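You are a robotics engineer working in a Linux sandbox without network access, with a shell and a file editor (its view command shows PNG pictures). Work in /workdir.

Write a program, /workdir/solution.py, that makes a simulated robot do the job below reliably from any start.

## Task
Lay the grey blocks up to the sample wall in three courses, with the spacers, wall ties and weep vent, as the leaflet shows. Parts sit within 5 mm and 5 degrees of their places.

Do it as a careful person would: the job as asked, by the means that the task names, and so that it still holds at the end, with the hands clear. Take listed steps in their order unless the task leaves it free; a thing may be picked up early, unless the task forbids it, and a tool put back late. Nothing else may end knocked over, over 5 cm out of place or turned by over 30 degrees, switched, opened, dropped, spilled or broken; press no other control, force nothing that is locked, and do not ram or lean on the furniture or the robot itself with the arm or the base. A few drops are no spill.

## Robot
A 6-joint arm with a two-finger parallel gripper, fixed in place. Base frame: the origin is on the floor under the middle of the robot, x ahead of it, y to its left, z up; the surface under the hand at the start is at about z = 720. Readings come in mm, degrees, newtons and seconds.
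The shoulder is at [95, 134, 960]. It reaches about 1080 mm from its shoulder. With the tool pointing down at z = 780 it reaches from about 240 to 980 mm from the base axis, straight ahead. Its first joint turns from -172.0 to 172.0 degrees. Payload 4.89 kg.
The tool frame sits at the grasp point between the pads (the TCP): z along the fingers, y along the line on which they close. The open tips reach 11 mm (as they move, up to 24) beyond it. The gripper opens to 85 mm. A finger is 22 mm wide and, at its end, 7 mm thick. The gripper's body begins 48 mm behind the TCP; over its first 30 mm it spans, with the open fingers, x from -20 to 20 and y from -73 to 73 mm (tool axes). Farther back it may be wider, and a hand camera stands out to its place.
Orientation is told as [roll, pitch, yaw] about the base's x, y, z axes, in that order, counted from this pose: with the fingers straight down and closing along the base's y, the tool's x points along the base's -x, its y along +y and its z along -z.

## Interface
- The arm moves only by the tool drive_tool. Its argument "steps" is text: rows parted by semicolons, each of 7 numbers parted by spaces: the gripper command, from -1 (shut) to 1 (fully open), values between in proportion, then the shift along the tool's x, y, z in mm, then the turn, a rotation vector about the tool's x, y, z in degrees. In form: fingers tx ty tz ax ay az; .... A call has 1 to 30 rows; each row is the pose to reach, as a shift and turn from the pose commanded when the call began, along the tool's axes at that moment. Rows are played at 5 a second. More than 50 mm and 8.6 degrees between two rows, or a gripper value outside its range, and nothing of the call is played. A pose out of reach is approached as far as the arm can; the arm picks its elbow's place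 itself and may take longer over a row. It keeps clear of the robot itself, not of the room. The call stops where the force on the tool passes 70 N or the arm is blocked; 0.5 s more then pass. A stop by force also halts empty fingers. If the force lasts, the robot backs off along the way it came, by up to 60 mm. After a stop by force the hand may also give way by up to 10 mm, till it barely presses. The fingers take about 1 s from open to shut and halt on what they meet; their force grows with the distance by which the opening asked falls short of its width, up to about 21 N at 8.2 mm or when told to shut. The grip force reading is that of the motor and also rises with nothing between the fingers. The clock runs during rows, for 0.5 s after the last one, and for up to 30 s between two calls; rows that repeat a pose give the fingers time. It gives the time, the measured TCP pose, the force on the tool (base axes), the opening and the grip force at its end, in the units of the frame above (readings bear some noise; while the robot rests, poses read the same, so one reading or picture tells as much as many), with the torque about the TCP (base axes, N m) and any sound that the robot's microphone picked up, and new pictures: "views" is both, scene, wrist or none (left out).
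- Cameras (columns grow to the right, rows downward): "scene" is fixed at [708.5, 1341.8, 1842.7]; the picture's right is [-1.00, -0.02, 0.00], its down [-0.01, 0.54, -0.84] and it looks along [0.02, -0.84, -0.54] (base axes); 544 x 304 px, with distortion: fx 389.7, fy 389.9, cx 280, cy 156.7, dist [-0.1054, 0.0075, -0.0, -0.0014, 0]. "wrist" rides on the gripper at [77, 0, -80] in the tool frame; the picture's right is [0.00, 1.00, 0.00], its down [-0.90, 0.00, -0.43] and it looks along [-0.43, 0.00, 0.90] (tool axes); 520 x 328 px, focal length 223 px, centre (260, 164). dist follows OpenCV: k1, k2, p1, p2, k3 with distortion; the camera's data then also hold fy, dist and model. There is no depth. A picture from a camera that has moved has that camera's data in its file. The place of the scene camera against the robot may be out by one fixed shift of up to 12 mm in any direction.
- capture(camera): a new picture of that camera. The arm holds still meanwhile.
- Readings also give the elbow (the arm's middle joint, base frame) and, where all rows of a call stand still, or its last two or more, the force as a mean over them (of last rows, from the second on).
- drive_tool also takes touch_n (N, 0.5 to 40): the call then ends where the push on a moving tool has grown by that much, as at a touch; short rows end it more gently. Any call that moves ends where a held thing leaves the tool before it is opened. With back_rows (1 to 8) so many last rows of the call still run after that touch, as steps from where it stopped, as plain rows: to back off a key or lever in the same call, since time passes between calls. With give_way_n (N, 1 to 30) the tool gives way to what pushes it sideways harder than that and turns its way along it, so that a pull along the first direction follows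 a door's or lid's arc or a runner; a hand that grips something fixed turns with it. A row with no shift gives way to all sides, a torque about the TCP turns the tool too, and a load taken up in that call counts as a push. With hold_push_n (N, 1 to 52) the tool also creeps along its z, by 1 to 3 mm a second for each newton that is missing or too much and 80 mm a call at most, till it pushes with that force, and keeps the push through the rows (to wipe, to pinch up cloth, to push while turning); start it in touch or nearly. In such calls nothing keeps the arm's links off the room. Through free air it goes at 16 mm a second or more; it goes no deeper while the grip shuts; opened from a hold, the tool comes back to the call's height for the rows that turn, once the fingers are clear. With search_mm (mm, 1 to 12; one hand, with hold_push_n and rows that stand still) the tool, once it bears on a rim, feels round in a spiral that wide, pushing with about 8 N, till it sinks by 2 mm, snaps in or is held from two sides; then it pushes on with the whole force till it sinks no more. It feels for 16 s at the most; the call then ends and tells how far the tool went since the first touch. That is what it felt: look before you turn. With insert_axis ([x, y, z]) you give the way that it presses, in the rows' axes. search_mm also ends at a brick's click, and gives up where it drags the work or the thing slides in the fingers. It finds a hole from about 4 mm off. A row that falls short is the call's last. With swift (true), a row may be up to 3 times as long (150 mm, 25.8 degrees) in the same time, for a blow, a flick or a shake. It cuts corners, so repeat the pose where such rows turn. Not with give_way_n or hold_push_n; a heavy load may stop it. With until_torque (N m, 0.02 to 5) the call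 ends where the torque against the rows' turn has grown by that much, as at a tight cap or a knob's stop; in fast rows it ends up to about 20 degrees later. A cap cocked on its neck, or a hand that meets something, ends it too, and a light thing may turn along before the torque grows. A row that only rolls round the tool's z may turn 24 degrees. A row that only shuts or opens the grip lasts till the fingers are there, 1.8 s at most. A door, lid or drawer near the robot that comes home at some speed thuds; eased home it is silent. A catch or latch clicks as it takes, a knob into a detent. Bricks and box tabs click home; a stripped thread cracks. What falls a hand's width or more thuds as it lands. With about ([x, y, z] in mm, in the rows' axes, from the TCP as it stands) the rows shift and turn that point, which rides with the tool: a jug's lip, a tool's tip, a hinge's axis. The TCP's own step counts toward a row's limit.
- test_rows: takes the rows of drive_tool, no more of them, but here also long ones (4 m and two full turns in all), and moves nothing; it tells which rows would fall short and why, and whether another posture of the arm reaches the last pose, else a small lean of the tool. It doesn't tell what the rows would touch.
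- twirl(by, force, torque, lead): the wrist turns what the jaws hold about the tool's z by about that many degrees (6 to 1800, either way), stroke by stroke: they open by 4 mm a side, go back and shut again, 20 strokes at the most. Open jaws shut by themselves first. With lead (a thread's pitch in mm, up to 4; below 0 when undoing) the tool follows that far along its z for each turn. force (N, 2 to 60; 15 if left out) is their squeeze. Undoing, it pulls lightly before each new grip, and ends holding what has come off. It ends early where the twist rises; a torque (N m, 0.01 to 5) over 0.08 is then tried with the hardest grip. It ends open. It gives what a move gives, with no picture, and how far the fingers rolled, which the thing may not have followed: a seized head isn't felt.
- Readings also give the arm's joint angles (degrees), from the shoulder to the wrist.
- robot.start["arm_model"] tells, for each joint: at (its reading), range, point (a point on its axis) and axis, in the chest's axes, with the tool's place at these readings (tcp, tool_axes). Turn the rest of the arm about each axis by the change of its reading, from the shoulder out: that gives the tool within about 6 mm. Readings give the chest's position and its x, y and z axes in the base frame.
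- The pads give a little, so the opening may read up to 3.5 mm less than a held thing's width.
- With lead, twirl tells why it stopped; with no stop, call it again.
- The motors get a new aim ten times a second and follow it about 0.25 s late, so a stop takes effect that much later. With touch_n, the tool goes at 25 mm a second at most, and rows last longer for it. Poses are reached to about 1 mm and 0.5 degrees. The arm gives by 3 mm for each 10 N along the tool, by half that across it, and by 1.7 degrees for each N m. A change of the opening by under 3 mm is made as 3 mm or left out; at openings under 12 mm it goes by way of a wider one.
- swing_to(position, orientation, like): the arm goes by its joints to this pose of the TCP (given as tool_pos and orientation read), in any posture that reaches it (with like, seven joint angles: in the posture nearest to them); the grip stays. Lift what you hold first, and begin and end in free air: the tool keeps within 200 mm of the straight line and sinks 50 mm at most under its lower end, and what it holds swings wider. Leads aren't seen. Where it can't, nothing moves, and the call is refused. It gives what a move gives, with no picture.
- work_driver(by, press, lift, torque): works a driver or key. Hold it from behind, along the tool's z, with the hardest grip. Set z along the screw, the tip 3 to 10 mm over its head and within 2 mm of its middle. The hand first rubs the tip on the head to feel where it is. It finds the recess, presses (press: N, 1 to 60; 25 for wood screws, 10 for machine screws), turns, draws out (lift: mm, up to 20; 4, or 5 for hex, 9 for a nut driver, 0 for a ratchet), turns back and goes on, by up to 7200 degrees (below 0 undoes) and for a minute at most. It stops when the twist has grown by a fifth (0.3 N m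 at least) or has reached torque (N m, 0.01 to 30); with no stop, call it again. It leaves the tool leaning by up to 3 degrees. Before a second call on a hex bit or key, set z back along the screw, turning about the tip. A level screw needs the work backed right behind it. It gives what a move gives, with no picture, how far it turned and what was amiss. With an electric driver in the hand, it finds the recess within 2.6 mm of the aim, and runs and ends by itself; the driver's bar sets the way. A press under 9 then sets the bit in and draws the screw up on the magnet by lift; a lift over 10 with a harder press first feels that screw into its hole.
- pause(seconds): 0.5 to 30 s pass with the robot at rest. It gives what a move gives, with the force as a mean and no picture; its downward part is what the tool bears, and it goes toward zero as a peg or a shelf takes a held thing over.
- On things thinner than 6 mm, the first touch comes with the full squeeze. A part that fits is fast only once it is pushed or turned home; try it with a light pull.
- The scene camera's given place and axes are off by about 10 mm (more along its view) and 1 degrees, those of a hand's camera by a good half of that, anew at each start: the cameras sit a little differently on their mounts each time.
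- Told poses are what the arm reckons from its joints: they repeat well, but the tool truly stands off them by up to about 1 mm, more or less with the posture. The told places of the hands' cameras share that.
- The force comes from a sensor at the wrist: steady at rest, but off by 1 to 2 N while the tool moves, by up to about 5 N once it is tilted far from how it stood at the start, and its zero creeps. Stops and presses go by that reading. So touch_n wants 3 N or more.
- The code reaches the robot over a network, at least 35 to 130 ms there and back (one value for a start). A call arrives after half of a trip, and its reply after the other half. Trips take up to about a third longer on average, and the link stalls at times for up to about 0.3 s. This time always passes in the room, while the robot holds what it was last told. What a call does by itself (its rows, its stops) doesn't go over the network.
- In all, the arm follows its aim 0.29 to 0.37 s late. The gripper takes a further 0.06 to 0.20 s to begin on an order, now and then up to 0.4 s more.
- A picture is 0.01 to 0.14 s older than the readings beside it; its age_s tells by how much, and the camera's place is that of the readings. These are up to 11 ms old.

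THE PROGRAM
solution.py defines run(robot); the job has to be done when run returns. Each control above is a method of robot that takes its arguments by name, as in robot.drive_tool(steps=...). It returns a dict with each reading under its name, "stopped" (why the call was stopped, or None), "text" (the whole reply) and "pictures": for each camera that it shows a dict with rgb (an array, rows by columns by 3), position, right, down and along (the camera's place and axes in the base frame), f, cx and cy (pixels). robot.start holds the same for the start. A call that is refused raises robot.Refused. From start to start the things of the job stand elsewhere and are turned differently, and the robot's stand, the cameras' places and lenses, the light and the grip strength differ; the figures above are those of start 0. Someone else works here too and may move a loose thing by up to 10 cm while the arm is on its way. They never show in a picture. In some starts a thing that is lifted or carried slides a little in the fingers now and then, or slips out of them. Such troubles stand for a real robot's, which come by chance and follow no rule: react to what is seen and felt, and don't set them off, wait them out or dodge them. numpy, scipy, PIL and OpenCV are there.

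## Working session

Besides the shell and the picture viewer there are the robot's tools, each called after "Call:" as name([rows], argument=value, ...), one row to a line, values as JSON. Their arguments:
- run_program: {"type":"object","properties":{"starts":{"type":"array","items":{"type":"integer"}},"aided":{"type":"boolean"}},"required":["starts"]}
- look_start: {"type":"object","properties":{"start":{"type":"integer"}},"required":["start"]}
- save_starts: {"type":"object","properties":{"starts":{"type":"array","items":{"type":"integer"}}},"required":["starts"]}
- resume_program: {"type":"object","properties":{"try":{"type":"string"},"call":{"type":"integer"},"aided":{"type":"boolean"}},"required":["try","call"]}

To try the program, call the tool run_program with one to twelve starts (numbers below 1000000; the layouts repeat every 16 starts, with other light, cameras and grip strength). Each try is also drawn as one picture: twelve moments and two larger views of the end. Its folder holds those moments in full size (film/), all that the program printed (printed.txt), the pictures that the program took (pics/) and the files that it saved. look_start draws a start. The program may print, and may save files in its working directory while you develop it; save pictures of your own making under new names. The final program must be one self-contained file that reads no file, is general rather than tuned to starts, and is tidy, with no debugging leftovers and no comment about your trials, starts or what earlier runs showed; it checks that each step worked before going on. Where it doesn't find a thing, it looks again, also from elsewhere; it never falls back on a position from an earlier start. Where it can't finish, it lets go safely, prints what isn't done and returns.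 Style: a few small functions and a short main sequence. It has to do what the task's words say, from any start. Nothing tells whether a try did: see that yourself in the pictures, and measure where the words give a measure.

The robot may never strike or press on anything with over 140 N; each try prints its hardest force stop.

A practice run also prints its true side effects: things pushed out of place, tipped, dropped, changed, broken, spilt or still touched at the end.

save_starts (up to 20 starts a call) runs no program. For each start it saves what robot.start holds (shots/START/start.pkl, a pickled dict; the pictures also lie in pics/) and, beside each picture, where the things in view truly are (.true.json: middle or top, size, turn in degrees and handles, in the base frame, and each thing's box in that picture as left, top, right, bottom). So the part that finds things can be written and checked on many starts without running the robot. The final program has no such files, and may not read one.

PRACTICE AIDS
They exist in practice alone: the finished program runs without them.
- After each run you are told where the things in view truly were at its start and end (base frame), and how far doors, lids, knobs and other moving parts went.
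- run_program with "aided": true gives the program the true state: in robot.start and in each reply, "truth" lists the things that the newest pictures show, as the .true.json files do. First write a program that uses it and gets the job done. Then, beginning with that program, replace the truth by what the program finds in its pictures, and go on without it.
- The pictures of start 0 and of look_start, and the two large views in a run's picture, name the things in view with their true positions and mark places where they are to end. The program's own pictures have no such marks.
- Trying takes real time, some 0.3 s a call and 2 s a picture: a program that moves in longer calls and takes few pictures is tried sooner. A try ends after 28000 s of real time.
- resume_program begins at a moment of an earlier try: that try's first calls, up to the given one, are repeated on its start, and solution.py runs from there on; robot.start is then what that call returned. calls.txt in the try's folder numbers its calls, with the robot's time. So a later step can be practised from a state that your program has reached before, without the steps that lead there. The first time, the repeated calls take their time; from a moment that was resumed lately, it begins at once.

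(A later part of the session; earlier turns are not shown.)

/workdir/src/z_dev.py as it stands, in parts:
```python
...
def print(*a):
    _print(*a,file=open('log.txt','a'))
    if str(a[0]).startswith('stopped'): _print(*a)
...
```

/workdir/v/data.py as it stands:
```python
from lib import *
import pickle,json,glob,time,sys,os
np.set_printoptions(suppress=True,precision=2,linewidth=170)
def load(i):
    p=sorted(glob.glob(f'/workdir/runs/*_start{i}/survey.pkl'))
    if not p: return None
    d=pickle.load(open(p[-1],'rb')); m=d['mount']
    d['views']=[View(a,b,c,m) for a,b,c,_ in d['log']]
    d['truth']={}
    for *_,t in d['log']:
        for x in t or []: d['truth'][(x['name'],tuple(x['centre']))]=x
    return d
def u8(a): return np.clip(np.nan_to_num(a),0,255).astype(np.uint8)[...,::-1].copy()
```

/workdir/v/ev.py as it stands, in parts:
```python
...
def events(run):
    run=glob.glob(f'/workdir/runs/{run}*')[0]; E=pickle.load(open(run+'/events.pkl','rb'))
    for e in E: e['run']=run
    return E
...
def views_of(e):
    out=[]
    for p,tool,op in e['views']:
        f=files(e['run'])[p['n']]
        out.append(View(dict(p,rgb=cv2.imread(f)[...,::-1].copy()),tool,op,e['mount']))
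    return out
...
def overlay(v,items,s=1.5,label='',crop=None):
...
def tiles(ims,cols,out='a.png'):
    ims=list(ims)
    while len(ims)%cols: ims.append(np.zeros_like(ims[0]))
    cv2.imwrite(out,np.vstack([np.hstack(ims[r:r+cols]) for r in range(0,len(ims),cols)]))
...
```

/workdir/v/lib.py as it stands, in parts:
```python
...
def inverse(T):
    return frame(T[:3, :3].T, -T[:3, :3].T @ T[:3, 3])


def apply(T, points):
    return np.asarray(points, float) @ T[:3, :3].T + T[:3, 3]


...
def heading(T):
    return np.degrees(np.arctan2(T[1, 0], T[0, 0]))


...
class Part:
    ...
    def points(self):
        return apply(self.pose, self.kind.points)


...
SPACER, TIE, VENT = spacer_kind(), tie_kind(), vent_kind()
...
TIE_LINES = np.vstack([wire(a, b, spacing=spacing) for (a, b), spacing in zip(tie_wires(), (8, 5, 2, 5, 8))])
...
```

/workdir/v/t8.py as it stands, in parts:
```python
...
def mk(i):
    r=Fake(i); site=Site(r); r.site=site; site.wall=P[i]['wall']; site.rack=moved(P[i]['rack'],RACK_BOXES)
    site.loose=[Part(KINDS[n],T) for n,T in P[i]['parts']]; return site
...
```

```bash
cd /workdir && cat src/g_plan.py
```

```text
# ---------------------------------------------------------------- choosing how to take a part

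Plan = namedtuple("Plan", "cost part grip opening goal action", defaults=(None, "lay"))
NO_PLAN = Plan(np.inf, None, None, None)
APPROACH = 70.0
SLACK = 10.0
EASY = 11.0
KEEP_FREE = box((-199, 199), (-28, 113), (0, 300))


def crowding(room):
    """The cost of having only that much room."""
    return np.inf if room < 1.5 else max(0, 8 - room)


def way_in(T):
    return [T @ shift(z=-back) for back in (APPROACH, 40, 20, 0)]


def way_out(kind, T):
    """Straight up out of its seat, then back along the fingers."""
    free = shift(z=kind.entry + 3) @ T
    return [free, free @ shift(z=kind.entry - APPROACH)]


def hover_height(site, kind, goal):
    return max(kind.entry + 20, site.wall[2, 3] + APPROACH - Part(kind, goal).points[:, 2].min())


def ways_to_take(site, part, grips):
    """Plans without a goal, for the grips that the hand can come to, cheapest first."""
    obstacles, plans = site.obstacles(part), []
    for one in grips:
        T = part.pose @ one.pose
        if T[2, 2] > -0.5 or (shut := crowding(site.arm.clearance(T, one.width, obstacles))) == np.inf:
            continue
        failures = sum(max(gap(T, old)) < 12 for old in site.tried if abs(old - T).max() < 12)
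        for play in (26, 16, 9):
            opening = min(one.width + play, FULL_OPEN)
            room = min(site.arm.clearance(pose, opening, obstacles) for pose in way_in(T))
            cost = one.cost + tilt(T) / 10 + max(shut, crowding(room)) + (26 - play) / 6 + 4 * failures
            plans.append(Plan(cost, part, one, opening))
    return sorted((plan for plan in plans if plan.cost < np.inf), key=lambda plan: plan.cost)


def can_lift(site, plan):
    kind, obstacles = plan.part.kind, site.obstacles(plan.part)
    load = apply(inverse(plan.grip.pose), kind.points)
    return all(site.arm.clearance(T, plan.grip.width, obstacles, load) > 0
               for T in way_out(kind, plan.part.pose @ plan.grip.pose))


def room_to_put(site, kind, goal, hold, width, but=None):
    """The room for the hand where it leaves a part that it holds like that."""
    T, obstacles = shift(z=kind.drop) @ goal @ inverse(hold), site.obstacles(but)
    poses = way_in(T) + [shift(z=hover_height(site, kind, goal)) @ T]
    return min(site.arm.clearance(pose, width + SLACK, obstacles) for pose in poses)


def best_plan(site, part, goals):
    """The cheapest way to take the part and put it at one of the goals."""
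    best = NO_PLAN
    for plan in ways_to_take(site, part, part.kind.grips) if goals else ():
        if plan.cost >= best.cost:
            break
        one = plan.grip
        for goal in goals if can_lift(site, plan) else ():
            room = room_to_put(site, part.kind, goal, inverse(one.pose), one.width, part)
            twist = site.arm.roll(goal @ one.pose) - site.arm.roll(part.pose @ one.pose)
            cost = plan.cost + max(crowding(room) - 4, 0) + abs(twist) / 180 + tilt(goal @ one.pose) / 30
            if cost < best.cost:
                best = plan._replace(cost=cost, goal=goal)
    return best


def in_the_way(site):
    zone = moved(site.wall, [KEEP_FREE])
    return [part for part in site.loose if distance_to(zone, part.points).min() < 4]


def taking_cost(site, part, dearest=np.inf):
    plans = ways_to_take(site, part, [one for one in part.kind.grips if one.cost < dearest])
    return next((plan.cost for plan in plans if can_lift(site, plan)), np.inf)


def imagined(site, **changes):
    other = copy.copy(site)
    vars(other).update(changes)
    return other


def at_last_turn(site, kind, loose):
    """The site as it will be when the last part of a kind is to be laid."""
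    last = max(index for index, (other, _) in enumerate(STEPS) if other is kind)
    return imagined(site, loose=loose, laid=[Part(other, site.wall @ T) for other, T in STEPS[:last]])


def on_bench(site, kind, T):
    """The pose T, raised or lowered till the part touches the bench."""
    return shift(z=site.wall[2, 3] - Part(kind, T).points[:, 2].min()) @ T


def free_places(site, kind, attitudes, near, liking_room):
    """Poses, turned like one of the attitudes, in which a part would lie free on the bench and be easy to take.
    Those near a point come first and, the more so with `liking_room`, those with much room."""
    spots = level_grid(site.wall, (-480, 481), (-170, 251), 28, 30).reshape(-1, 3)
    obstacles, zone, bench = site.obstacles(), moved(site.wall, [KEEP_FREE]) + site.spared, moved(site.wall, [HEADROOM])
    room = np.minimum(distance_to([one for one in obstacles if is_raised(site, one)], spots), 90)
    easy = min(one.cost for one in kind.grips if (attitudes[0] @ one.pose)[2, 2] < -0.9) + 4.5
    for place in spots[np.argsort(np.linalg.norm(spots - near, axis=1) - liking_room * room)]:
        for attitude in attitudes:
            part = Part(kind, on_bench(site, kind, frame(attitude[:3, :3], place) @ inverse(kind.middle)))
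            footprint = part.points * [1, 1, 0] + place[2] * UP
            if distance_to(obstacles, footprint).min() > 20 and distance_to(bench, footprint).max() < -20 \
                    and distance_to(zone, footprint).min() > 45 and taking_cost(site, part, easy) < easy + 3.5:
                yield part.pose


def is_raised(site, one_box):
    return corners(one_box)[:, 2].max() > site.wall[2, 3] + 1


def resting_places(site, part, rest):
    later = at_last_turn(site, part.kind, [other for other in site.loose if other is not part])
    attitudes = [site.wall @ yaw @ rest for yaw in about_z(90)]
    return itertools.islice(free_places(later, part.kind, attitudes, apply(site.wall, (0, -170, 0)), 10), 16)


def aside_plan(site, part):
    """A way to move a part to a free place, as nearly right way up as can be."""
    for rest in part.kind.rests if taking_cost(site, part) < np.inf else ():
        plan = best_plan(site, part, list(resting_places(site, part, rest)))
        if plan.part:
            return plan._replace(cost=plan.cost + 4, action="set aside")
    return NO_PLAN


def slide_plan(site, block):
    """A way to slide a block that cannot be lifted where it lies to where it can."""
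    site = imagined(site, loose=[other for other in site.loose if other is not block])
    obstacles, takes = site.obstacles(), ways_to_take(site, block, block.kind.slants)[:15]
    beside = [one for one in obstacles if is_raised(site, one)]
    least, best = min(distance_to(beside, block.points).min() - 1, 8), NO_PLAN
    goals = free_places(site, block.kind, [block.pose @ turn(z=yaw) for yaw in (0, -25, 25)], block.pose[:3, 3], 1)
    for plan, goal in itertools.product(takes, itertools.islice(goals, 20 if takes else 0)):
        way = site.arm.path(block.pose @ plan.grip.pose, goal @ plan.grip.pose, step=15)
        load, cost = apply(inverse(plan.grip.pose), block.kind.points), plan.cost + len(way) / 5
        if cost < best.cost and all(distance_to(beside, apply(T, load)).min() > least for T in way) \
                and all(site.arm.clearance(T, plan.opening, obstacles) > 1.5 for T in way + way_in(way[-1])):
            best = plan._replace(cost=cost, goal=goal, action="slide")
    return best


def plan_for(site, part, goals):
    """A way to lay the part, or else to bring it to where it can be laid from."""
    plan = best_plan(site, part, goals)
    if not plan.part:
        plan = aside_plan(site, part)
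    if plan.cost > EASY and part.kind.slants:
        plan = min(plan, slide_plan(site, part), key=lambda plan: plan.cost)
    return plan


def room_plan(site, part):
    """A way to move off the nearest neighbour that keeps a part from being taken."""
    site = imagined(site, spared=[box((-90, 90), (-90, 90), (-90, 90), shift(*part.points.mean(0)))])
    near = sorted((other for other in site.loose if other is not part and other.kind is not VENT),
                  key=lambda other: distance_to(other.boxes, part.points).min())
    plans = (plan_for(site, other, []) for other in near if distance_to(other.boxes, part.points).min() < 150)
    return next((plan for plan in plans if plan.part), NO_PLAN)


def choose(site, parts, goals):
    """The plan for the part that would lose most by waiting, as the growing wall bars the way to it,
    or that lies nearest to one for which there is no plan yet."""
    def gain(plan):
        later = at_last_turn(site, plan.part.kind, [part for part in site.loose if part.kind is not plan.part.kind])
        apart = min((gap(plan.part.pose, part.pose)[0] for part in stuck), default=0)
        return min(taking_cost(later, plan.part), 30) - 1.2 * plan.cost - apart / 20
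    plans = [plan_for(site, part, goals) for part in parts]
    stuck = [part for part, plan in zip(parts, plans) if not plan.part]
    if len(stuck) == len(parts):
        return room_plan(site, parts[0])
    return max((plan for plan in plans if plan.part), key=gain)
```

```bash
cd /workdir && cat src/h_act.py src/z_dev.py
```

```text
# ---------------------------------------------------------------- taking and laying

def cues(part, view):
    """The outlines by which a part is measured from near by, each with its finder."""
    found = [(part.kind.edges, crest_field)]
    if part.kind is SPACER:
        found.append((SPACER.edges, red_field))
    if part.kind is TIE:
        pixels = WIRE * view.focal / np.linalg.norm(view.eye - part.points.mean(0))
        found.append((np.vstack([TIE_LINES] * 2), wire_field(round(np.clip(pixels / 2, 0.8, 3), 1))))
    return found


def fit_part(views, part, spread, blockers, pivot):
    """(quality, pose) of a part; it is taken to be where it is thought to be unless elsewhere fits clearly better."""
    seen = [(view, visible(view, edges, part.pose, blockers), finder) for view in views for edges, finder in cues(part, view)]
    searches = ((1, 0), 0.25), ((3, 1.5, 0, 0), 1), ((6, 3, 1.5, 0, 0), 2)
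    _, T = max((climb(seen, part.pose, spread, pivot, *search, 0.004) for search in searches), key=lambda fit: fit[0])
    return mean_of(np.hstack([evidence(view, edges, T[None], finder)[0] for view, edges, finder in seen]), prior=5), T


def confirm(site, part, views, spread, within):
    """Measures a part again; it is trouble if it is not there any more."""
    grade, T = fit_part(views, part, spread, site.obstacles(part), part.kind.middle)
    LOG(site, "confirm", part, views, T, grade)  #dev
    if grade < part.kind.plain or np.linalg.norm(Part(part.kind, T).points - part.points, axis=1).mean() > within:
        raise Trouble(f"the {part.kind.name} is not where it was")
    part.pose = T


def inspect(site, part):
    """Measures a part from three sides if it is thin or lies askew; tells whether it did."""
    if part.kind not in (TIE, VENT) and tilt(part.pose) < 5:
        return False
    confirm(site, part, look_at(site, part), (2, 2, 3, 4, 3, 2), 10)
    return True


def grasp(site, plan):
    """Comes to the part, sees that it is still between the fingers and shuts them."""
    part, arm, kind = plan.part, site.arm, plan.part.kind
    site.tried.append(part.pose @ plan.grip.pose)
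    arm.asked = plan.opening
    travel(site, way_in(part.pose @ plan.grip.pose)[0])
    confirm(site, part, [site.snap()], kind.sliding, 8)
    site.go(part.pose @ plan.grip.pose @ shift(z=20 - APPROACH))
    site.go(part.pose @ plan.grip.pose, touch_n=5)
    confirm(site, part, [site.snap()], kind.sliding, 4)
    arm.set_fingers(0)
    LOG(site, f"shut {arm.opening} of {plan.grip.width:.0f}")  #dev
    if not min(plan.grip.width, BLOCK_WIDTH) - 6 < arm.opening < plan.grip.width + 5:
        raise Trouble(f"the {kind.name} is not in the fingers")


def take(site, plan):
    """Grasps the part and lifts it out."""
    grasp(site, plan)
    part, arm = plan.part, site.arm
    off = inverse(arm.tool) @ part.pose @ plan.grip.pose
    site.loose.remove(part)
    site.held = Part(part.kind, shift(off[0, 3], 0, off[2, 3]) @ turn(y=rotation_vector(off)[1]) @ inverse(plan.grip.pose))
    site.go(*way_out(part.kind, arm.tool))


def slide(site, plan):
    """Grasps a block and draws it along the bench."""
    grasp(site, plan)
    site.go(plan.goal @ plan.grip.pose, touch_n=30)
    release(site, plan.opening)
    plan.part.pose = plan.goal
    confirm(site, plan.part, [site.snap()], (5, 5, 0, 0, 0, 4), 20)


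def measure_held(site):
    """Sees how the part sits in the fingers now, and gives its pose; it may have swung round between the pads."""
    view, held = site.snap(), site.held

    def fit(pitch):
        hold = turn(y=pitch * held.kind.slipping[4]) @ held.pose
        return fit_part([view], Part(held.kind, view.tool @ hold), held.kind.slipping, site.obstacles(), inverse(hold))
    grade, T = fit(0)
    if grade < held.kind.plain + 0.08:
        grade, T = max([(grade, T)] + [(more - 0.08, U) for more, U in map(fit, (-3, 3, -6, 6, -10, 10))],
                       key=lambda found: found[0])
    LOG(site, "held", Part(held.kind, view.tool @ held.pose), [view], T, grade)  #dev
    if grade > held.kind.plain:
        held.pose = inverse(view.tool) @ T
    return view.tool @ held.pose


def is_seated(kind, T, goal):
    offsets = Part(kind, T).points - Part(kind, goal).points
    return np.linalg.norm(offsets.mean(0)[:2]) < 4.5 and offsets[:, 2].mean() < kind.drop + 3 and np.ptp(offsets[:, 2]) < 8


def release(site, opening=None):
    """Opens the fingers a little and draws them back."""
    site.arm.set_fingers(opening or site.arm.opening + SLACK)
    site.held = None
    site.go(site.arm.tool @ shift(z=-APPROACH))


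def carry(site, goal):
    """Brings the held part above a place and sees how it is held."""
    travel(site, shift(z=hover_height(site, site.held.kind, goal)) @ goal @ inverse(site.held.pose))
    measure_held(site)


def lower(site, goal):
    """Lowers the held part till it touches."""
    arm, held, kind = site.arm, site.held, site.held.kind
    if room_to_put(site, kind, goal, held.pose, round(arm.opening)) < -1:
        raise Trouble(f"the {kind.name} has slid too far in the fingers")
    target = goal @ inverse(held.pose)
    site.go(shift(z=kind.entry + 8) @ target)
    site.go(shift(z=kind.entry + 4) @ target)
    stopped = arm.move(shift(z=-kind.touch / 2) @ target, touch_n=kind.touch)
    LOG(site, f"down {stopped and stopped[:60]} {(inverse(target) @ arm.tool)[:3, 3].round(1)}")  #dev
    if not arm.is_holding():
        raise Trouble(f"the {kind.name} has slipped out")


def put(site, goal):
    """Sets the held part into its place, trying beside it if it rides on something, and lets go."""
    kind = site.held.kind
    carry(site, goal)
    for x, y in ((0, 0), (0, 0), (2, 0), (-2, 0), (0, 2), (0, -2)):
        lower(site, goal @ shift(x, y))
        if is_seated(kind, measure_held(site), goal):
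            return release(site)
        site.go(shift(z=kind.entry + 12) @ goal @ inverse(site.held.pose))
        measure_held(site)
    raise Trouble(f"the {kind.name} does not go into its place")


def set_down(site, goal):
    """Leaves the held part on the bench."""
    part = Part(site.held.kind, goal)
    carry(site, goal)
    lower(site, goal)
    release(site)
    site.loose.append(part)
    site.surveyed = abs(goal[2, 1]) < 0.1


def advance(site, kind, goal):
    """Does the next thing that is needed to lay a part, first clearing the wall's ground; true once it is laid."""
    blocking = in_the_way(site)
    parts = blocking or [part for part in site.loose if part.kind is kind]
    if not parts:
        raise Trouble(f"no {kind.name} is to be seen")
    goals = [goal @ same for same in kind.turns if [part.kind for part in blocking] in ([], [kind])]
    plan = choose(site, parts, goals)
    if plan.part and inspect(site, plan.part):
        plan = plan_for(site, plan.part, goals if plan.part in parts else [])
    if not plan.part:
        raise Trouble(f"the {parts[0].kind.name} cannot be taken where it lies")
    LOG(site, f"plan {plan.action} {plan.part.kind.name} {apply(inverse(site.wall), plan.part.pose[:3, 3]).round()} cost {plan.cost:.1f} open {plan.opening:.0f} tilt {tilt(plan.part.pose @ plan.grip.pose):.0f} to {apply(inverse(site.wall), plan.goal[:3, 3]).round()}")  #dev
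    if plan.action == "slide":
        return slide(site, plan)
    take(site, plan)
    if plan.action == "set aside":
        return set_down(site, plan.goal)
    put(site, plan.goal)
    part = Part(kind, plan.goal)
    confirm(site, part, [site.snap()], (2, 2, 1, 0, 0, kind.sliding[5]), 4)
    site.laid.append(part)
    return True


def is_laid(site, kind, goal):
    """Whether a part that has gone missing is in its place after all; then it is counted as laid."""
    part = Part(kind, goal)
    site.loose = [other for other in site.loose if other.kind is not kind or not overlaps(other, [part], 0)]
    if sum(other.kind is kind for other in site.loose) >= site.wanted(kind):
        return False
    grade, T = fit_part(look_at(site, part), part, (2, 2, 2, 1, 1, 1), site.obstacles(), part.kind.middle)
    LOG(site, "is_laid", part, [], T, grade)  #dev
    seated = abs(Part(kind, T).points - part.points).max() < 4
    if grade > kind.plain + 0.1:
        (site.laid if seated else site.loose).append(Part(kind, T))
        return seated


def get_clear(site):
    """Sets down what is still held and draws the hand back."""
    if site.held and site.arm.is_holding():
        kind = site.held.kind
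        site.go(*way_out(kind, site.arm.tool))
        measure_held(site)
        for goal in (T for rest in kind.rests for T in resting_places(site, site.held, rest)):
            if room_to_put(site, kind, goal, site.held.pose, round(site.arm.opening)) > 1:
                return set_down(site, goal)
        site.arm.move(shift(z=-300) @ site.arm.tool, touch_n=kind.touch)
    if site.held or site.arm.clearance(site.arm.tool, round(site.arm.opening), site.airspace()) < 10:
        release(site)


def lay(site, kind, goal):
    for attempt in range(12):
        try:
            if not site.surveyed:
                get_clear(site)
                survey(site, (0, 25, -25)[attempt % 3])
                if attempt and is_laid(site, kind, goal):
                    return
            if advance(site, kind, goal):
                return
        except Trouble as trouble:
            print(f"looking again: {trouble}")
            site.surveyed = False
    raise Trouble(f"the {kind.name} could not be laid")


def withdraw(site):
    """Lets go of whatever is held and takes the hand up out of the way."""
    for _ in range(3):
        try:
            get_clear(site)
            return travel(site, shift(z=100) @ site.arm.tool)
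        except Trouble as trouble:
            print(f"drawing back: {trouble}")


def run(robot):
    site = Site(robot)
    try:
        find_wall(site)
        for kind, place in STEPS:
            lay(site, kind, site.wall @ place)
    except Trouble as trouble:
        print(f"stopped: {trouble}; not laid:", ", ".join(kind.name for kind, _ in STEPS[len(site.laid):]))
    if site.wall is not None:
        withdraw(site)


import pickle as _pk
_EVENTS=[]
_print=print
def print(*a):
    _print(*a,file=open('log.txt','a'))
    if str(a[0]).startswith('stopped'): _print(*a)
_NAMES={'block':'slim block','half block':'slim half block','spacer':'joint spacer','tie':'wall tie','vent':'weep vent'}
def _fmt(site,T):
    L=inverse(site.wall)@T
    return ' '.join(f'{v:.1f}' for v in L[:3,3])+' | '+' '.join(f'{v:.1f}' for v in Rotation.from_matrix(L[:3,:3]).as_euler('xyz',degrees=True))
def LOG(site,tag,part=None,views=(),T=None,grade=None):
    r=site.arm.reply; line=f"[{site.robot.n} t{r['time_s']:.0f}] {tag}"
    truth=site.robot.truth
    if tag=='survey':
        line+=' '+', '.join(f"{p.kind.name}({(inverse(site.wall)@p.pose)[0,3]:.0f},{(inverse(site.wall)@p.pose)[1,3]:.0f}{'' if tilt(p.pose)<3 else ',t%d'%tilt(p.pose)})" for p in site.loose)
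    if part is not None:
        d=inverse(part.pose)@T
        line+=f" {part.kind.name} q{grade:.2f} at {_fmt(site,T)} d "+' '.join(f'{v:.1f}' for v in np.r_[d[:3,3],rotation_vector(d)])
        if truth:
            P=Part(part.kind,np.eye(4)).points; c=apply(T,(P.min(0)+P.max(0))/2)
            t=min(truth,key=lambda t:np.linalg.norm(c-t['centre']))
            line+=f" ERR {((c-t['centre'])@site.wall[:3,:3]).round(1)} yaw {(heading(T)-t['yaw']+45)%90-45:.1f} tilt {t.get('tilt')}"
    print(line)
    _EVENTS.append(dict(n=site.robot.n,tag=tag,wall=site.wall,mount=site.mount,rack=site.rack,truth=truth,T=T,grade=grade,
        part=part and (part.kind.name,part.pose),views=[({k:v for k,v in w.shot[0].items() if k!='rgb'},)+w.shot[1:] for w in views],
        loose=[(p.kind.name,p.pose) for p in site.loose if p is not part],laid=[(p.kind.name,p.pose) for p in site.laid]))
class _Robot:
    truth=None
    def __init__(self,robot): self.robot,self.start,self.Refused,self.n=robot,robot.start,robot.Refused,0
    def __getattr__(self,name):
        def call(**k):
            self.n+=1; r=getattr(self.robot,name)(**k)
            if name=='capture': self.truth=r.get('truth')
            for p in (r.get('pictures') or {}).values(): p['n']=self.n
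            return r
        return call
_run=run
def run(robot):
    np.set_printoptions(suppress=True,precision=1,linewidth=170)
    try: _run(_Robot(robot))
    finally: _pk.dump(_EVENTS,open('events.pkl','wb'))
```

```bash
cd /workdir && cat v/fake.py v/t8.py v/t7.py v/mkresume.py v/lg.py v/ev.py; ls runs | tail -30; nproc; ls shots | wc -l
```

```text
import lib
from data import *
KINDS={k.name:k for k in (FULL,HALF,SPACER,TIE,VENT)}
P=pickle.load(open('parts.pkl','rb'))
class Fake:
    def __init__(s,i):
        s.start=pickle.load(open(f'../shots/{i}/start.pkl','rb')); s.r=dict(s.start); s.rows=0; s.site=None; s.width=0
    def drive_tool(s,steps,**o):
        rows=np.array([list(map(float,r.split())) for r in steps.split(';')]); T=s.site.arm.tool; s.rows+=len(rows)
        prev=np.eye(4)
        for r in rows:
            N=nudge(r[1:]); g=gap(prev,N); assert g[0]<50 and g[1]<8.6,g; prev=N
            if s.site.arm.link_balls(T@N) is None: print('    !! out of reach')
        T=T@N
        s.r=dict(s.r,tool_pos=T[:3,3],orientation=Rotation.from_matrix(T[:3,:3]@DOWNWARD.T).as_euler('xyz',degrees=True),opening=max((rows[-1,0]+1)/2*85,s.width),stopped=None)
        return s.r
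    def capture(s,camera): return s.r
O={k:getattr(lib,k) for k in ('grasp','set_down','slide','release')}
def sim(i,verbose=True,perturb=None):
    r=Fake(i); site=Site(r); r.site=site; site.wall=P[i]['wall']; site.rack=moved(P[i]['rack'],RACK_BOXES)
    site.loose=[Part(KINDS[n],T) for n,T in P[i]['parts']]
    for p in site.loose:
        low=p.points[:,2].min()-site.wall[2,3]
        if p.kind is TIE and low<0: p.pose=shift(z=-low)@p.pose
    if perturb: perturb(site)
    lib.confirm=lambda *a:None; lib.is_laid=lambda *a:False
    lib.measure_held=lambda site: site.arm.tool@site.held.pose
    def grasp(site,plan):
        r.width=plan.grip.width; T=plan.part.pose@plan.grip.pose
        if verbose and (plan.cost>10 or tilt(T)>31): print(f'   {len(site.laid)} {plan.action} {plan.part.kind.name} at',apply(inverse(site.wall),plan.part.pose[:3,3]).round(),f'cost {plan.cost:.1f} gripcost {plan.grip.cost:.1f} open {plan.opening:.0f} tilt {tilt(T):.0f}')
        O['grasp'](site,plan)
    def release(site,*a): O['release'](site,*a); r.width=0
    def set_down(site,goal):
        O['set_down'](site,goal); p=site.loose[-1]
        if p.kind is TIE and 0.7>abs(goal[2,1])>0.3: print("   rolled"); p.pose=on_bench(site,TIE,goal@turn(x=-np.degrees(np.arcsin(goal[2,1]))))
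        if verbose: print('   aside',p.kind.name,apply(inverse(site.wall),goal[:3,3]).round())
    def slide(site,plan):
        a=inverse(site.wall)@plan.part.pose; O['slide'](site,plan); c=inverse(site.wall)@plan.goal; G=plan.grip.pose
        print('   slide',len(site.laid),plan.part.kind.name,a[:2,3].round(),round(heading(a)),'->',c[:2,3].round(),round(heading(c)),'roll',round(np.degrees(np.arcsin(G[2,1]))),'x',round(G[0,3]))
    def survey(site,swing=0):
        site.arm.asked=85; r.width=0; site.surveyed=True
        v=look(site,[(t,b+swing,*x) for t,b,*x in BENCH_VIEWS])
        if len(v)<10: print('   views',len(v))
    lib.grasp,lib.release,lib.set_down,lib.slide,lib.survey=grasp,release,set_down,slide,survey
    t=time.time()
    try:
        site.go(shift(*site.arm.tool[:2,3],1230)@turn(y=-12)@frame(DOWNWARD,0)); look(site,[((0, 60, 100), 90, 15, 420)]); v=look(site,WALL_VIEWS)
        for kind,place in STEPS: lay(site,kind,site.wall@place)
    except Trouble as e: print('   FAILED',e,[(p.kind.name,apply(inverse(site.wall),p.pose[:3,3]).round().tolist(),taking_cost(site,p)) for p in site.loose]); pickle.dump(dict(loose=[(p.kind.name,p.pose) for p in site.loose]),open('fail.pkl','wb'))
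    print(i,'laid',len(site.laid),'rows',r.rows,f'{time.time()-t:.0f}s',flush=True)
Site.snap=lambda s:1
if __name__=='__main__':
    for i in map(int,sys.argv[1:]): sim(i)
import lib
from data import *
from fake import Fake,KINDS,P
def mk(i):
    r=Fake(i); site=Site(r); r.site=site; site.wall=P[i]['wall']; site.rack=moved(P[i]['rack'],RACK_BOXES)
    site.loose=[Part(KINDS[n],T) for n,T in P[i]['parts']]; return site
if __name__=='__main__':
  for i in sorted(P):
    site=mk(i); W=inverse(site.wall)
    print(i,'shoulder',apply(W,site.arm.shoulder).round())
    for p in site.loose:
        if p.kind not in (FULL,HALF): continue
        pl=[q for q in ways_to_take(site,p,p.kind.grips) if can_lift(site,q)]
        c=pl[0].cost if pl else np.inf
        if c<9: continue
        xs=(0,25,50,65,80) if p.kind is FULL else (0,15,30)
        G=[(x*s,pitch,grip(shift(x*s,0,BLOCK_HEIGHT-4)@half,BLOCK_WIDTH,16,pitch)) for x in xs for s in (-1,1) for half in about_z(180) for pitch in range(-60,61,10)]
        e=ways_to_take(site,p,[g for *_,g in G])
        d=p.pose[:3,3]-site.arm.shoulder
        print('   ',p.kind.name,(W@p.pose)[:2,3].round(),'dist',round(np.hypot(*d[:2])),'off radial',round((heading(p.pose)-np.degrees(np.arctan2(d[1],d[0]))+90)%180-90),f'cost {c:.1f} end:',len(e),[(round(q.cost,1),[(x,pt) for x,pt,g in G if g is q.grip][0]) for q in e[:2]])
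from data import *
import lib
P=pickle.load(open('parts.pkl','rb'))
for i in map(int,sys.argv[1:]):
    d=load(i)
    if d is None: continue
    t=time.time(); V0=[View(*v.shot,np.zeros(6)) for v in d['views']]
    sw=[spot_wall(V0[k]) for k in range(len(V0)-17)]
    w2,m=calibrate(V0[-17:-10],sw[-1][1]); qs=[round(float(sighting(View(*v.shot,m),w2)[0]),2) for v in V0[-17:-10]]
    print(i,'spot',[round(float(s[0]),2) for s in sw],qs,'dm',m-d['mount'],(inverse(d['wall'])@w2)[:3,3],f'{time.time()-t:.0f}s'); t=time.time()
    w=w2; V=[View(*v.shot,m) for v in d['views'][-10:]]; bl=moved(w,TALL_BOXES); area=(w,(-590,590),(-260,440))
    rk=find_rack(V,area,bl); line=f'  rack {quality(V,RACK_EDGES,rk,bl):.2f} {gap(rk,P[i]["rack"])[0]:.1f}'
    B=find_blocks(V,area,bl,[]); line+=f' blocks {len(B)} {min(quality(V,p.kind.edges,p.pose,bl) for p in B):.2f}'
    junk=[q for kind in (FULL,HALF) for q,T in best_fits(V,kind.edges,spot(V,kind.edges,area,range(0,180,4),12,bl),LEVEL,bl) if not overlaps(Part(kind,T),B)]
    line+=f' junk {max(junk,default=0):.2f}'; bl+=boxes_of(B)
    S=find_spacers(V,area,bl,B); line+=f' spacers {len(S)} {min(quality(V,SPACER.edges,p.pose,bl) for p in S):.2f} t{max(tilt(p.pose) for p in S):.0f}'
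    DEBUG.clear(); T=find_ties(V,area,bl,B+S,3); line+=f' ties {len(T)} {[round(float(x[0]),2) for x in DEBUG][:8]} '+str([round(float(min(np.abs(p.points-Part(TIE,Q).points).max() for n,Q in P[i]['parts'] if n=='tie')),1) for p in T])
    vt=find_vent(V,area,bl+moved(rk,RACK_BOXES),rk); line+=f' vent {[round(float(quality(V,VENT.edges,p.pose,bl+moved(rk,RACK_BOXES))),2) for p in vt]} {time.time()-t:.0f}s'
    print(line,flush=True)
# mkresume.py RUN CALL [body.py]: solution.py that goes on from that call with the site's state restored
import sys,pickle,glob,subprocess,base64,re
run=glob.glob(f'/workdir/runs/{sys.argv[1]}*')[0]; call=int(sys.argv[2])
E=pickle.load(open(run+'/events.pkl','rb')); e=[e for e in E if e['n']<=call+1][-1]
st=pickle.load(open(f"/workdir/shots/{int(run.split('start')[-1])%16}/start.pkl",'rb'))
loose=list(e['loose'])+([e['part']] if e['part'] and e['tag']=='confirm' and e['part'][1][2,3]<e['wall'][2,3]+4 else [])
S=dict(wall=e['wall'],mount=e['mount'],rack=e['rack'],loose=loose,laid=e['laid'],model=st['arm_model'])
subprocess.run(['/workdir/build.sh','dev'])
body=open(sys.argv[3]).read() if len(sys.argv)>3 else '''
def body(site):
    try:
        for kind,place in STEPS[len(site.laid):]: lay(site,kind,site.wall@place)
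    except Trouble as t: print('stopped',t)
'''
open('/workdir/solution.py','a').write(f'''
import base64
_S=_pk.loads(base64.b64decode({base64.b64encode(pickle.dumps(S))!r}))
def _run(robot):
    robot.start=dict(robot.pause(seconds=0.5),arm_model=_S['model'],pictures=robot.capture(camera='wrist')['pictures'])
    site=Site(robot); K={{k.name:k for k in (FULL,HALF,SPACER,TIE,VENT)}}
    site.wall,site.mount,site.rack=_S['wall'],_S['mount'],_S['rack']; site.surveyed=True
    site.loose,site.laid=([Part(K[n],T) for n,T in _S[k]] for k in ('loose','laid'))
    body(site)
'''+body)
print(e['n'],e['tag'],len(S['loose']),len(S['laid']))
import sys,glob,re
# condensed log: only unusual lines
for d in sorted(glob.glob(f'/workdir/runs/{sys.argv[1]}*')):
    L=open(d+'/log.txt').read().splitlines(); print('==',d.split('/')[-1],L[-1][:12]); last=None; rep=0; lo={}
    for l in L:
        m=re.match(r'\[(\d+) t\d+\] (confirm|held) (.*) q([\d.-]+) at (.*) \| (.*) d ((?:\S+ ){5}\S+)',l); show=None
        if m:
            k=m[3]; q=float(m[4]); lo[k]=min(lo.get(k,1),q); dd=list(map(float,m[7].split()))
            if max(map(abs,dd[:3]))>3 or max(map(abs,dd[3:]))>3 or q<{'spacer':.25,'tie':.34}.get(k,.41): show=f'{m[1]} {m[2]} {k} q{q} at {m[5]} | {m[6]} d {m[7]}'
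        elif 'survey' in l: show=re.sub(r' t\d+\]',']',l).replace('half block','H').replace('block','B').replace('spacer','s')[:int(sys.argv[2]) if len(sys.argv)>2 else 20]
        elif ' plan ' in l: show=l if float(l.split('cost ')[1].split()[0])>12 or ' lay ' not in l else None
        elif ' down ' in l:
            z=float(l.split('[')[-1].strip(' ]').split()[-1]); show=l[:22]+l[l.rindex('['):] if z<-5.5 or 'stopped' in l and 'force on the tool changed' not in l else None
        elif 'shut' in l: show=l if abs(float(l.split()[-1])-float(l.split()[-3])-1)>2.5 else None
        else: show=l[:125]
        if show:
            key=re.sub(r'[\d.-]+','',show)[:40]
            if key in (last or ()) and rep>3: rep+=1; continue
            rep=rep+1 if key in (last or ()) else 0; last=((last or ())+(key,))[-3:]; print('  ',show)
    print('   min q',lo)
from data import *
KINDS={k.name:k for k in (FULL,HALF,SPACER,TIE,VENT)}
def events(run):
    run=glob.glob(f'/workdir/runs/{run}*')[0]; E=pickle.load(open(run+'/events.pkl','rb'))
    for e in E: e['run']=run
    return E
@lru_cache
def files(run):
    F=sorted(glob.glob(run+'/pics/*_wrist.png'),key=lambda f:int(os.path.basename(f).split('_')[0]))[1:]
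    N=[int(l.split()[0]) for l in open(run+'/calls.txt') if 'capture' in l]
    return dict(zip(N,F))
def views_of(e):
    out=[]
    for p,tool,op in e['views']:
        f=files(e['run'])[p['n']]
        out.append(View(dict(p,rgb=cv2.imread(f)[...,::-1].copy()),tool,op,e['mount']))
    return out
def blockers_of(e): return moved(e['wall'],ROOM_BOXES)+e['rack']+boxes_of([Part(KINDS[n],T) for n,T in e['loose']+e['laid']])
def overlay(v,items,s=1.5,label='',crop=None):
    im=cv2.resize(v.shot[0]['rgb'][...,::-1].copy(),None,fx=s,fy=s,interpolation=cv2.INTER_CUBIC)
    m=cv2.resize(np.isnan(v.rgb[...,0]).astype(np.uint8),im.shape[1::-1],interpolation=cv2.INTER_NEAREST)
    cv2.drawContours(im,cv2.findContours(m,cv2.RETR_LIST,cv2.CHAIN_APPROX_NONE)[0],-1,(255,200,0),1)
    for E,T,col in items:
        E=visible(v,E,T,[]); P=apply(T,E[:,:3]); p=v.project(P); a=unit(v.project(P+E[:,3:6]@T[:3,:3].T)-p)
        z=apply(inverse(v.camera),P)[:,2:]; p=p+a[:,::-1]*[1,-1]*E[:,12:]*v.focal/z
        for q in (p+0.5)*s-0.5:
            if abs(q).max()<5000: cv2.circle(im,tuple(np.rint(q*8).astype(int)),9,col,-1,cv2.LINE_AA,3)
    if crop: im=im[int(crop[2]*s):int(crop[3]*s),int(crop[0]*s):int(crop[1]*s)].copy()
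    cv2.putText(im,label,(5,15),0,0.5,(0,255,255),1); return im
def tiles(ims,cols,out='a.png'):
    ims=list(ims)
    while len(ims)%cols: ims.append(np.zeros_like(ims[0]))
    cv2.imwrite(out,np.vstack([np.hstack(ims[r:r+cols]) for r in range(0,len(ims),cols)]))
if __name__=='__main__':
    E=events(sys.argv[1]); s=float(sys.argv[2]); cols=int(sys.argv[3]); crop=eval(sys.argv[4]); ims=[]
    for n in map(int,sys.argv[5:]):
        e=[e for e in E if e['n']==n and e['part']][0]; k=KINDS[e['part'][0]]
        for v in views_of(e): ims.append(overlay(v,[(k.edges,e['part'][1],(0,255,0)),(k.edges,e['T'],(255,0,255))],s,f"{n} {e['tag']} {e['grade']:.2f}",crop))
    tiles(ims,cols)
006_start15
006_start4
006_start5
006_start7
006_start8
006_start9
007_start0
008_start0
009_start1
010_start1
011_start17
011_start19
011_start20
011_start22
012_start22
013_start22
014_start22
015_start19
016_start19
017_start19
018_start32
018_start34
018_start36
018_start37
018_start38
018_start40
018_start42
018_start44
019_start42
020_start42
2
16
```

View /workdir/start0/pics/000_scene.png

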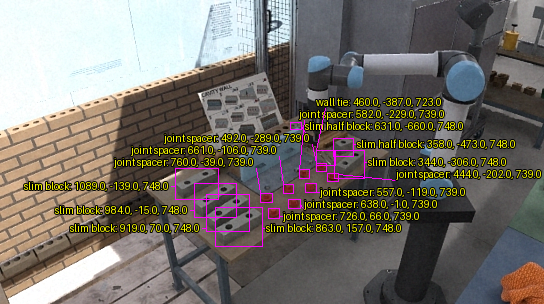

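```bash
cd /workdir && cat v/body.py 2>/dev/null | head -40; cat runs/020_start42/printed.txt | cut -c1-260 | head -60; cat runs/019_start42/printed.txt | cut -c1-400 | head -30; cd v; python3 -c "
from t8 import *
s=mk(10); a=s.arm; print(a.shoulder,a.upper,a.fore,a.offset,a.wrist,a.hand)
for i in sorted(P):
    s=mk(i); W=s.wall; print(i,'wall',W[:3,3].round(),round(heading(W)),'corners',[apply(W,(x,y,0))[:2].round().tolist() for x in (-553,553) for y in (-225,422)])
"
```

```text
def body(site):
    import re
    arm=site.arm; r=site.robot; here=arm.tool
    def row(T):
        S=inverse(here)@T; return ' '.join(f'{v:.2f}' for v in (0.9,*S[:3,3],*rotation_vector(S)))
    for yaw in (0,90,170,-90):
        _print('yaw',yaw)
        for y in (-300,-400,-520,-640,-760):
            out=[]
            for x in (-100,-40,20,80,140,200):
                R=(turn(z=yaw)@here)[:3,:3]
                t=r.test_rows(steps='; '.join(map(row,[shift(z=200)@here,frame(R,(x,y,1030)),frame(R,(x,y,730))])))['text']
                m=re.search(r'row (\d): (.*?); short by ([\d.]+)',t)
                out.append(f"{m[1]}:{m[2][-6:]}:{730+float(m[3]):.0f}" if m else 'ok')
            _print(y,out)
yaw 0
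-300 ['2:s body:923', '2:s body:895', '2:s body:884', '2:s body:876', 'ok', 'ok']
-400 ['2:s body:851', '2:s body:805', '2:s body:783', '2:s body:750', 'ok', 'ok']
-520 ['2:s body:800', '2:s body:740', '3:s body:830', 'ok', 'ok', 'ok']
-640 ['2:s body:812', '2:s body:775', 'ok', 'ok', 'ok', 'ok']
-760 ['2:s body:908', 'ok', 'ok', 'ok', 'ok', 'ok']
yaw 90
-300 ['2:s body:922', '2:s body:895', '2:s body:883', '2:s body:876', 'ok', 'ok']
-400 ['2:s body:850', '2:s body:803', '2:s body:783', '2:s body:750', 'ok', 'ok']
-520 ['2:s body:799', '2:s body:740', '3:s body:829', 'ok', 'ok', 'ok']
-640 ['2:s body:812', '2:s body:773', 'ok', 'ok', 'ok', 'ok']
-760 ['2:s body:908', 'ok', 'ok', 'ok', 'ok', 'ok']
yaw 170
-300 ['2:s body:922', '2:s body:895', '2:s body:883', '2:s body:877', 'ok', 'ok']
-400 ['2:s body:851', '2:s body:804', '2:s body:784', '2:s body:753', 'ok', 'ok']
-520 ['2:s body:799', '2:s body:740', '3:s body:830', 'ok', 'ok', 'ok']
-640 ['2:s body:811', '2:s body:773', 'ok', 'ok', 'ok', 'ok']
-760 ['2:s body:907', 'ok', 'ok', 'ok', 'ok', 'ok']
yaw -90
-300 ['2:s body:923', '2:s body:895', '2:s body:883', '2:s body:876', 'ok', 'ok']
-400 ['2:s body:852', '2:s body:805', '2:s body:783', '2:s body:753', 'ok', 'ok']
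-520 ['2:s body:800', '2:s body:741', '3:s body:833', 'ok', 'ok', 'ok']
-640 ['2:s body:812', '2:s body:775', 'ok', 'ok', 'ok', 'ok']
-760 ['2:s body:909', 'ok', 'ok', 'ok', 'ok', 'ok']
time_s: 145.8
tool_pos: [20.3, -523.6, 831.8]
orientation: [-0.2, 0.1, -138.8]
ft_force: [0.4, 0.2, 0.0]
mean force: [0.29, 0.17, 0.08]
torque: [-0.02, 0.07, 0.0]
opening: 82.8
grip_force: 0.1
joint angles: [-109.1, 19.4, 0.0, 117.6, 136.8, 90.1, 29.7]
elbow: [20.0, -136.1, 1361.0]
chest position: [0.0, 0.1, 959.8]
chest axes: [[1.0, 0.0, 0.0], [0.0, 1.0, 0.0], [0.0, 0.0, 1.0]]
dict_keys(['stopped', 'text', 'would fall short', 'truth', 'pictures']) would fall short: row 1, 2, 3 (row 1: the arm would meet the robot's body; short by 24.0 mm and 0.0 degrees; another posture of the arm reaches the last pose)
dict_keys(['stopped', 'text', 'would fall short', 'truth', 'pictures']) would fall short: row 1 (row 1: the arm would meet the robot's body; short by 4.0 mm and 0.0 degrees; no clear posture reaches the last pose from here; it does with the tool turned by [11.0, 10.0, 0.0] degrees about the base axes)
dict_keys(['stopped', 'text', 'every row is in reach', 'truth', 'pictures']) every row is in reach
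time_s: 147.2
tool_pos: [20.3, -523.6, 831.8]
orientation: [-0.2, 0.1, -138.8]
ft_force: [0.2, 0.1, 0.3]
torque: [-0.02, 0.03, 0.0]
opening: 82.8
grip_force: 0.0
joint angles: [-109.1, 19.4, 0.0, 117.6, 136.8, 90.1, 29.7]
elbow: [20.0, -136.1, 1361.0]
out of reach, approached as far as the arm can: row 1 (row 1: the arm would meet the robot's body; short by 12.0 mm and 0.0 degrees)
joints allow a turn about the tool's z of: [140.0, -200.0]
chest position: [0.0, 0.1, 959.8]
chest axes: [[1.0, 0.0, 0.0], [0.0, 1.0, 0.0], [0.0, 0.0, 1.0]] None
{'stopped': None, 'time_s': 147.2, 'tool_pos': [20.3, -523.6, 831.8], 'orientation': [-0.2, 0.1, -138.8], 'ft_force': [0.2, 0.1, 0.3], 'torque': [-0.02, 0.03, 0.0], 'opening': 82.8, 'grip_force': 0.0, 'joint angles': [-109.1, 19.4, 0.0, 117.6, 136.8, 90.1, 29.7], 'elbow': [20.0, -136.1, 1361.0], 'out of reach, approached as far as the arm can': "row 1 (row 1: the arm would meet the robot's body; s
[ 60.   -0.1 960.1] 425.02741626304424 391.9586060875688 133.96495000000002 99.98015999999997 242.00245999999999
0 wall [ 650. -232.  720.] -135 corners [[881.0, 318.0], [1339.0, -139.0], [100.0, -465.0], [558.0, -922.0]]
1 wall [ 650. -235.  720.] -135 corners [[882.0, 315.0], [1340.0, -142.0], [101.0, -468.0], [558.0, -925.0]]
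2 wall [ 580. -304.  719.] -135 corners [[811.0, 246.0], [1269.0, -211.0], [30.0, -537.0], [488.0, -994.0]]
3 wall [ 685. -197.  720.] -135 corners [[918.0, 353.0], [1375.0, -105.0], [135.0, -429.0], [593.0, -886.0]]
4 wall [ 685. -269.  720.] -135 corners [[918.0, 281.0], [1375.0, -176.0], [135.0, -500.0], [592.0, -958.0]]
5 wall [ 615. -338.  720.] -135 corners [[847.0, 212.0], [1305.0, -245.0], [66.0, -571.0], [524.0, -1028.0]]
6 wall [575. 196. 720.] -90 corners [[350.0, 749.0], [997.0, 749.0], [350.0, -357.0], [997.0, -357.0]]
7 wall [ 616. -268.  719.] -135 corners [[847.0, 283.0], [1305.0, -174.0], [66.0, -500.0], [524.0, -957.0]]
8 wall [ 687. -197.  720.] -135 corners [[919.0, 353.0], [1377.0, -104.0], [137.0, -430.0], [595.0, -887.0]]
9 wall [ 545. -270.  721.] -135 corners [[777.0, 280.0], [1234.0, -178.0], [-6.0, -501.0], [452.0, -959.0]]
10 wall [ 404. -339.  721.] -135 corners [[636.0, 211.0], [1093.0, -246.0], [-146.0, -571.0], [311.0, -1028.0]]
11 wall [ 651. -303.  721.] -135 corners [[883.0, 247.0], [1340.0, -211.0], [100.0, -535.0], [558.0, -993.0]]
13 wall [ 544. -340.  720.] -135 corners [[775.0, 211.0], [1233.0, -246.0], [-6.0, -573.0], [452.0, -1029.0]]
14 wall [ 651. -163.  721.] -135 corners [[883.0, 387.0], [1340.0, -70.0], [101.0, -395.0], [558.0, -853.0]]
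15 wall [ 650. -163.  720.] -135 corners [[882.0, 387.0], [1339.0, -70.0], [100.0, -395.0], [557.0, -852.0]]
```

```bash
cd /workdir/v && python3 lg.py 018_start42 400 | cut -c1-420 | head -24; cat > t9.py <<'E'
from ev import *
E=events('018_start42'); S=[e for e in E if e['tag']=='survey']
P=pickle.load(open('parts.pkl','rb'))
for n,T in P[10]['parts']:
    if n=='tie': print(apply(inverse(P[10]['wall']),Part(TIE,T).points.mean(0)).round(), T[2,:3].round(2))
ties=[T for n,T in P[10]['parts'] if n=='tie']
ims=[]
for e in S[:3]:
    V=views_of(e); print(e['n'],len(V),[apply(inverse(e['wall']),v.eye).round().tolist() for v in V[-4:]])
    for v in V[-4:-1]: ims.append(overlay(v,[(TIE_LINES[::3],T,(0,255,0)) for T in ties],1.2))
tiles(ims,3)
E
python3 t9.py
```

```text
== 018_start42 stopped: the
   [38] survey B(-437,-157), B(-422,-36), B(-431,74), B(-369,176), B(410,-144), H(454,-34), H(328,-12), s(-235,76), s(-251,-15), s(224,-133), s(220,-47), s(308,300), s(-275,-126), s(-62,-86), s(56,-78), tie(425,151), tie(237,49,t9), vent(290,99)
   [44 t83] plan set aside tie [237.  50.  30.] cost 11.8 open 63 tilt 6 to [-108. -140.   32.]
   53 held tie q0.39 at -107.2 -140.3 100.2 | 0.1 -20.7 0.1 d 0.6 0.2 -1.7 0.1 -5.0 0.2
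   [82 t149] shut 0.0 of 56
   looking again: the block is not in the fingers
   [102] survey B(-422,-36), B(-437,-157), B(-431,74), B(410,-144), H(454,-35), H(328,-12), s(-275,-126), s(-235,76), s(220,-47), s(308,299), s(224,-133), s(-250,-15), s(56,-78), s(-62,-86), tie(-110,-142,t14), tie(425,151), vent(290,100)
   [108 t205] shut 0.0 of 56
   looking again: the block is not in the fingers
   [128] survey B(-422,-36), B(410,-144), B(-437,-157), B(-431,74), H(328,-12), H(453,-35), s(-250,-15), s(-235,75), s(220,-47), s(-275,-126), s(308,300), s(224,-134), s(-62,-86), s(57,-78), tie(-113,-141,t20), tie(425,151), vent(290,100)
   [163 t317] down stoppe[-0.3 -0.5 -6. ]
   177 held spacer q0.24 at -151.3 -0.3 84.9 | 0.0 0.1 -180.0 d -1.2 0.6 0.3 0.1 0.1 -0.0
   252 held tie q0.28 at -101.0 95.2 120.1 | -1.0 -0.6 90.1 d -0.4 -0.6 0.3 -0.9 -0.4 0.1
   266 confirm tie q0.57 at -110.6 -141.5 31.7 | -0.2 -15.3 -0.8 d -0.9 -0.4 -10.7 -0.5 5.3 -0.5
   275 held tie q0.32 at 102.8 93.8 120.6 | -2.3 0.9 89.9 d -1.0 -0.7 -0.1 -2.3 0.7 0.1
   288 confirm block q0.39 at -421.9 -35.6 0.0 | 0.0 0.0 2.5 d 0.2 0.0 0.0 0.0 0.0 -0.0
   292 held block q0.43 at 0.1 -0.5 103.6 | -0.3 -0.2 0.2 d -0.2 0.1 -5.2 0.0 -0.1 0.2
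   309 held half block q0.46 at -149.4 -2.4 107.1 | 0.2 0.3 -179.9 d -3.3 0.2 -0.6 0.1 0.3 0.2
   326 held half block q0.52 at 150.7 -0.5 103.6 | -0.6 -1.0 -179.7 d 1.9 -0.4 -4.5 -0.3 -1.1 0.3
   373 confirm spacer q0.22 at 307.1 299.6 0.0 | 0.0 0.0 134.9 d 0.5 0.6 0.0 0.0 0.0 0.0
   377 held spacer q0.24 at 52.6 -1.3 151.7 | 0.3 0.9 135.4 d -1.0 -0.5 0.0 0.7 0.8 0.4
   looking again: no tie is to be seen
   [422] survey B(-437,-157), B(410,-144)
   [428 t780] is_laid tie q-0.01 at -0.7 93.4 134.1 | 0.0 -0.0 90.1 d -1.3 0.7 -0.1 0.0 -0.0 0.1 ERR [ 0.  39.3 16.1] yaw 0.1 ti
[425. 107.  32.] [0.01 0.01 1.  ]
[540. 180.  20.] [0.   1.   0.01]
[194.  59.  18.] [ 0.18 -0.01  0.98]
38 10 [[429.0, -80.0, 337.0], [381.0, 147.0, 350.0], [256.0, 171.0, 346.0], [257.0, -105.0, 351.0]]
102 10 [[494.0, -54.0, 339.0], [436.0, 158.0, 351.0], [269.0, 109.0, 345.0], [288.0, -155.0, 350.0]]
128 10 [[358.0, -78.0, 337.0], [324.0, 159.0, 351.0], [269.0, 233.0, 346.0], [247.0, -49.0, 350.0]]
```

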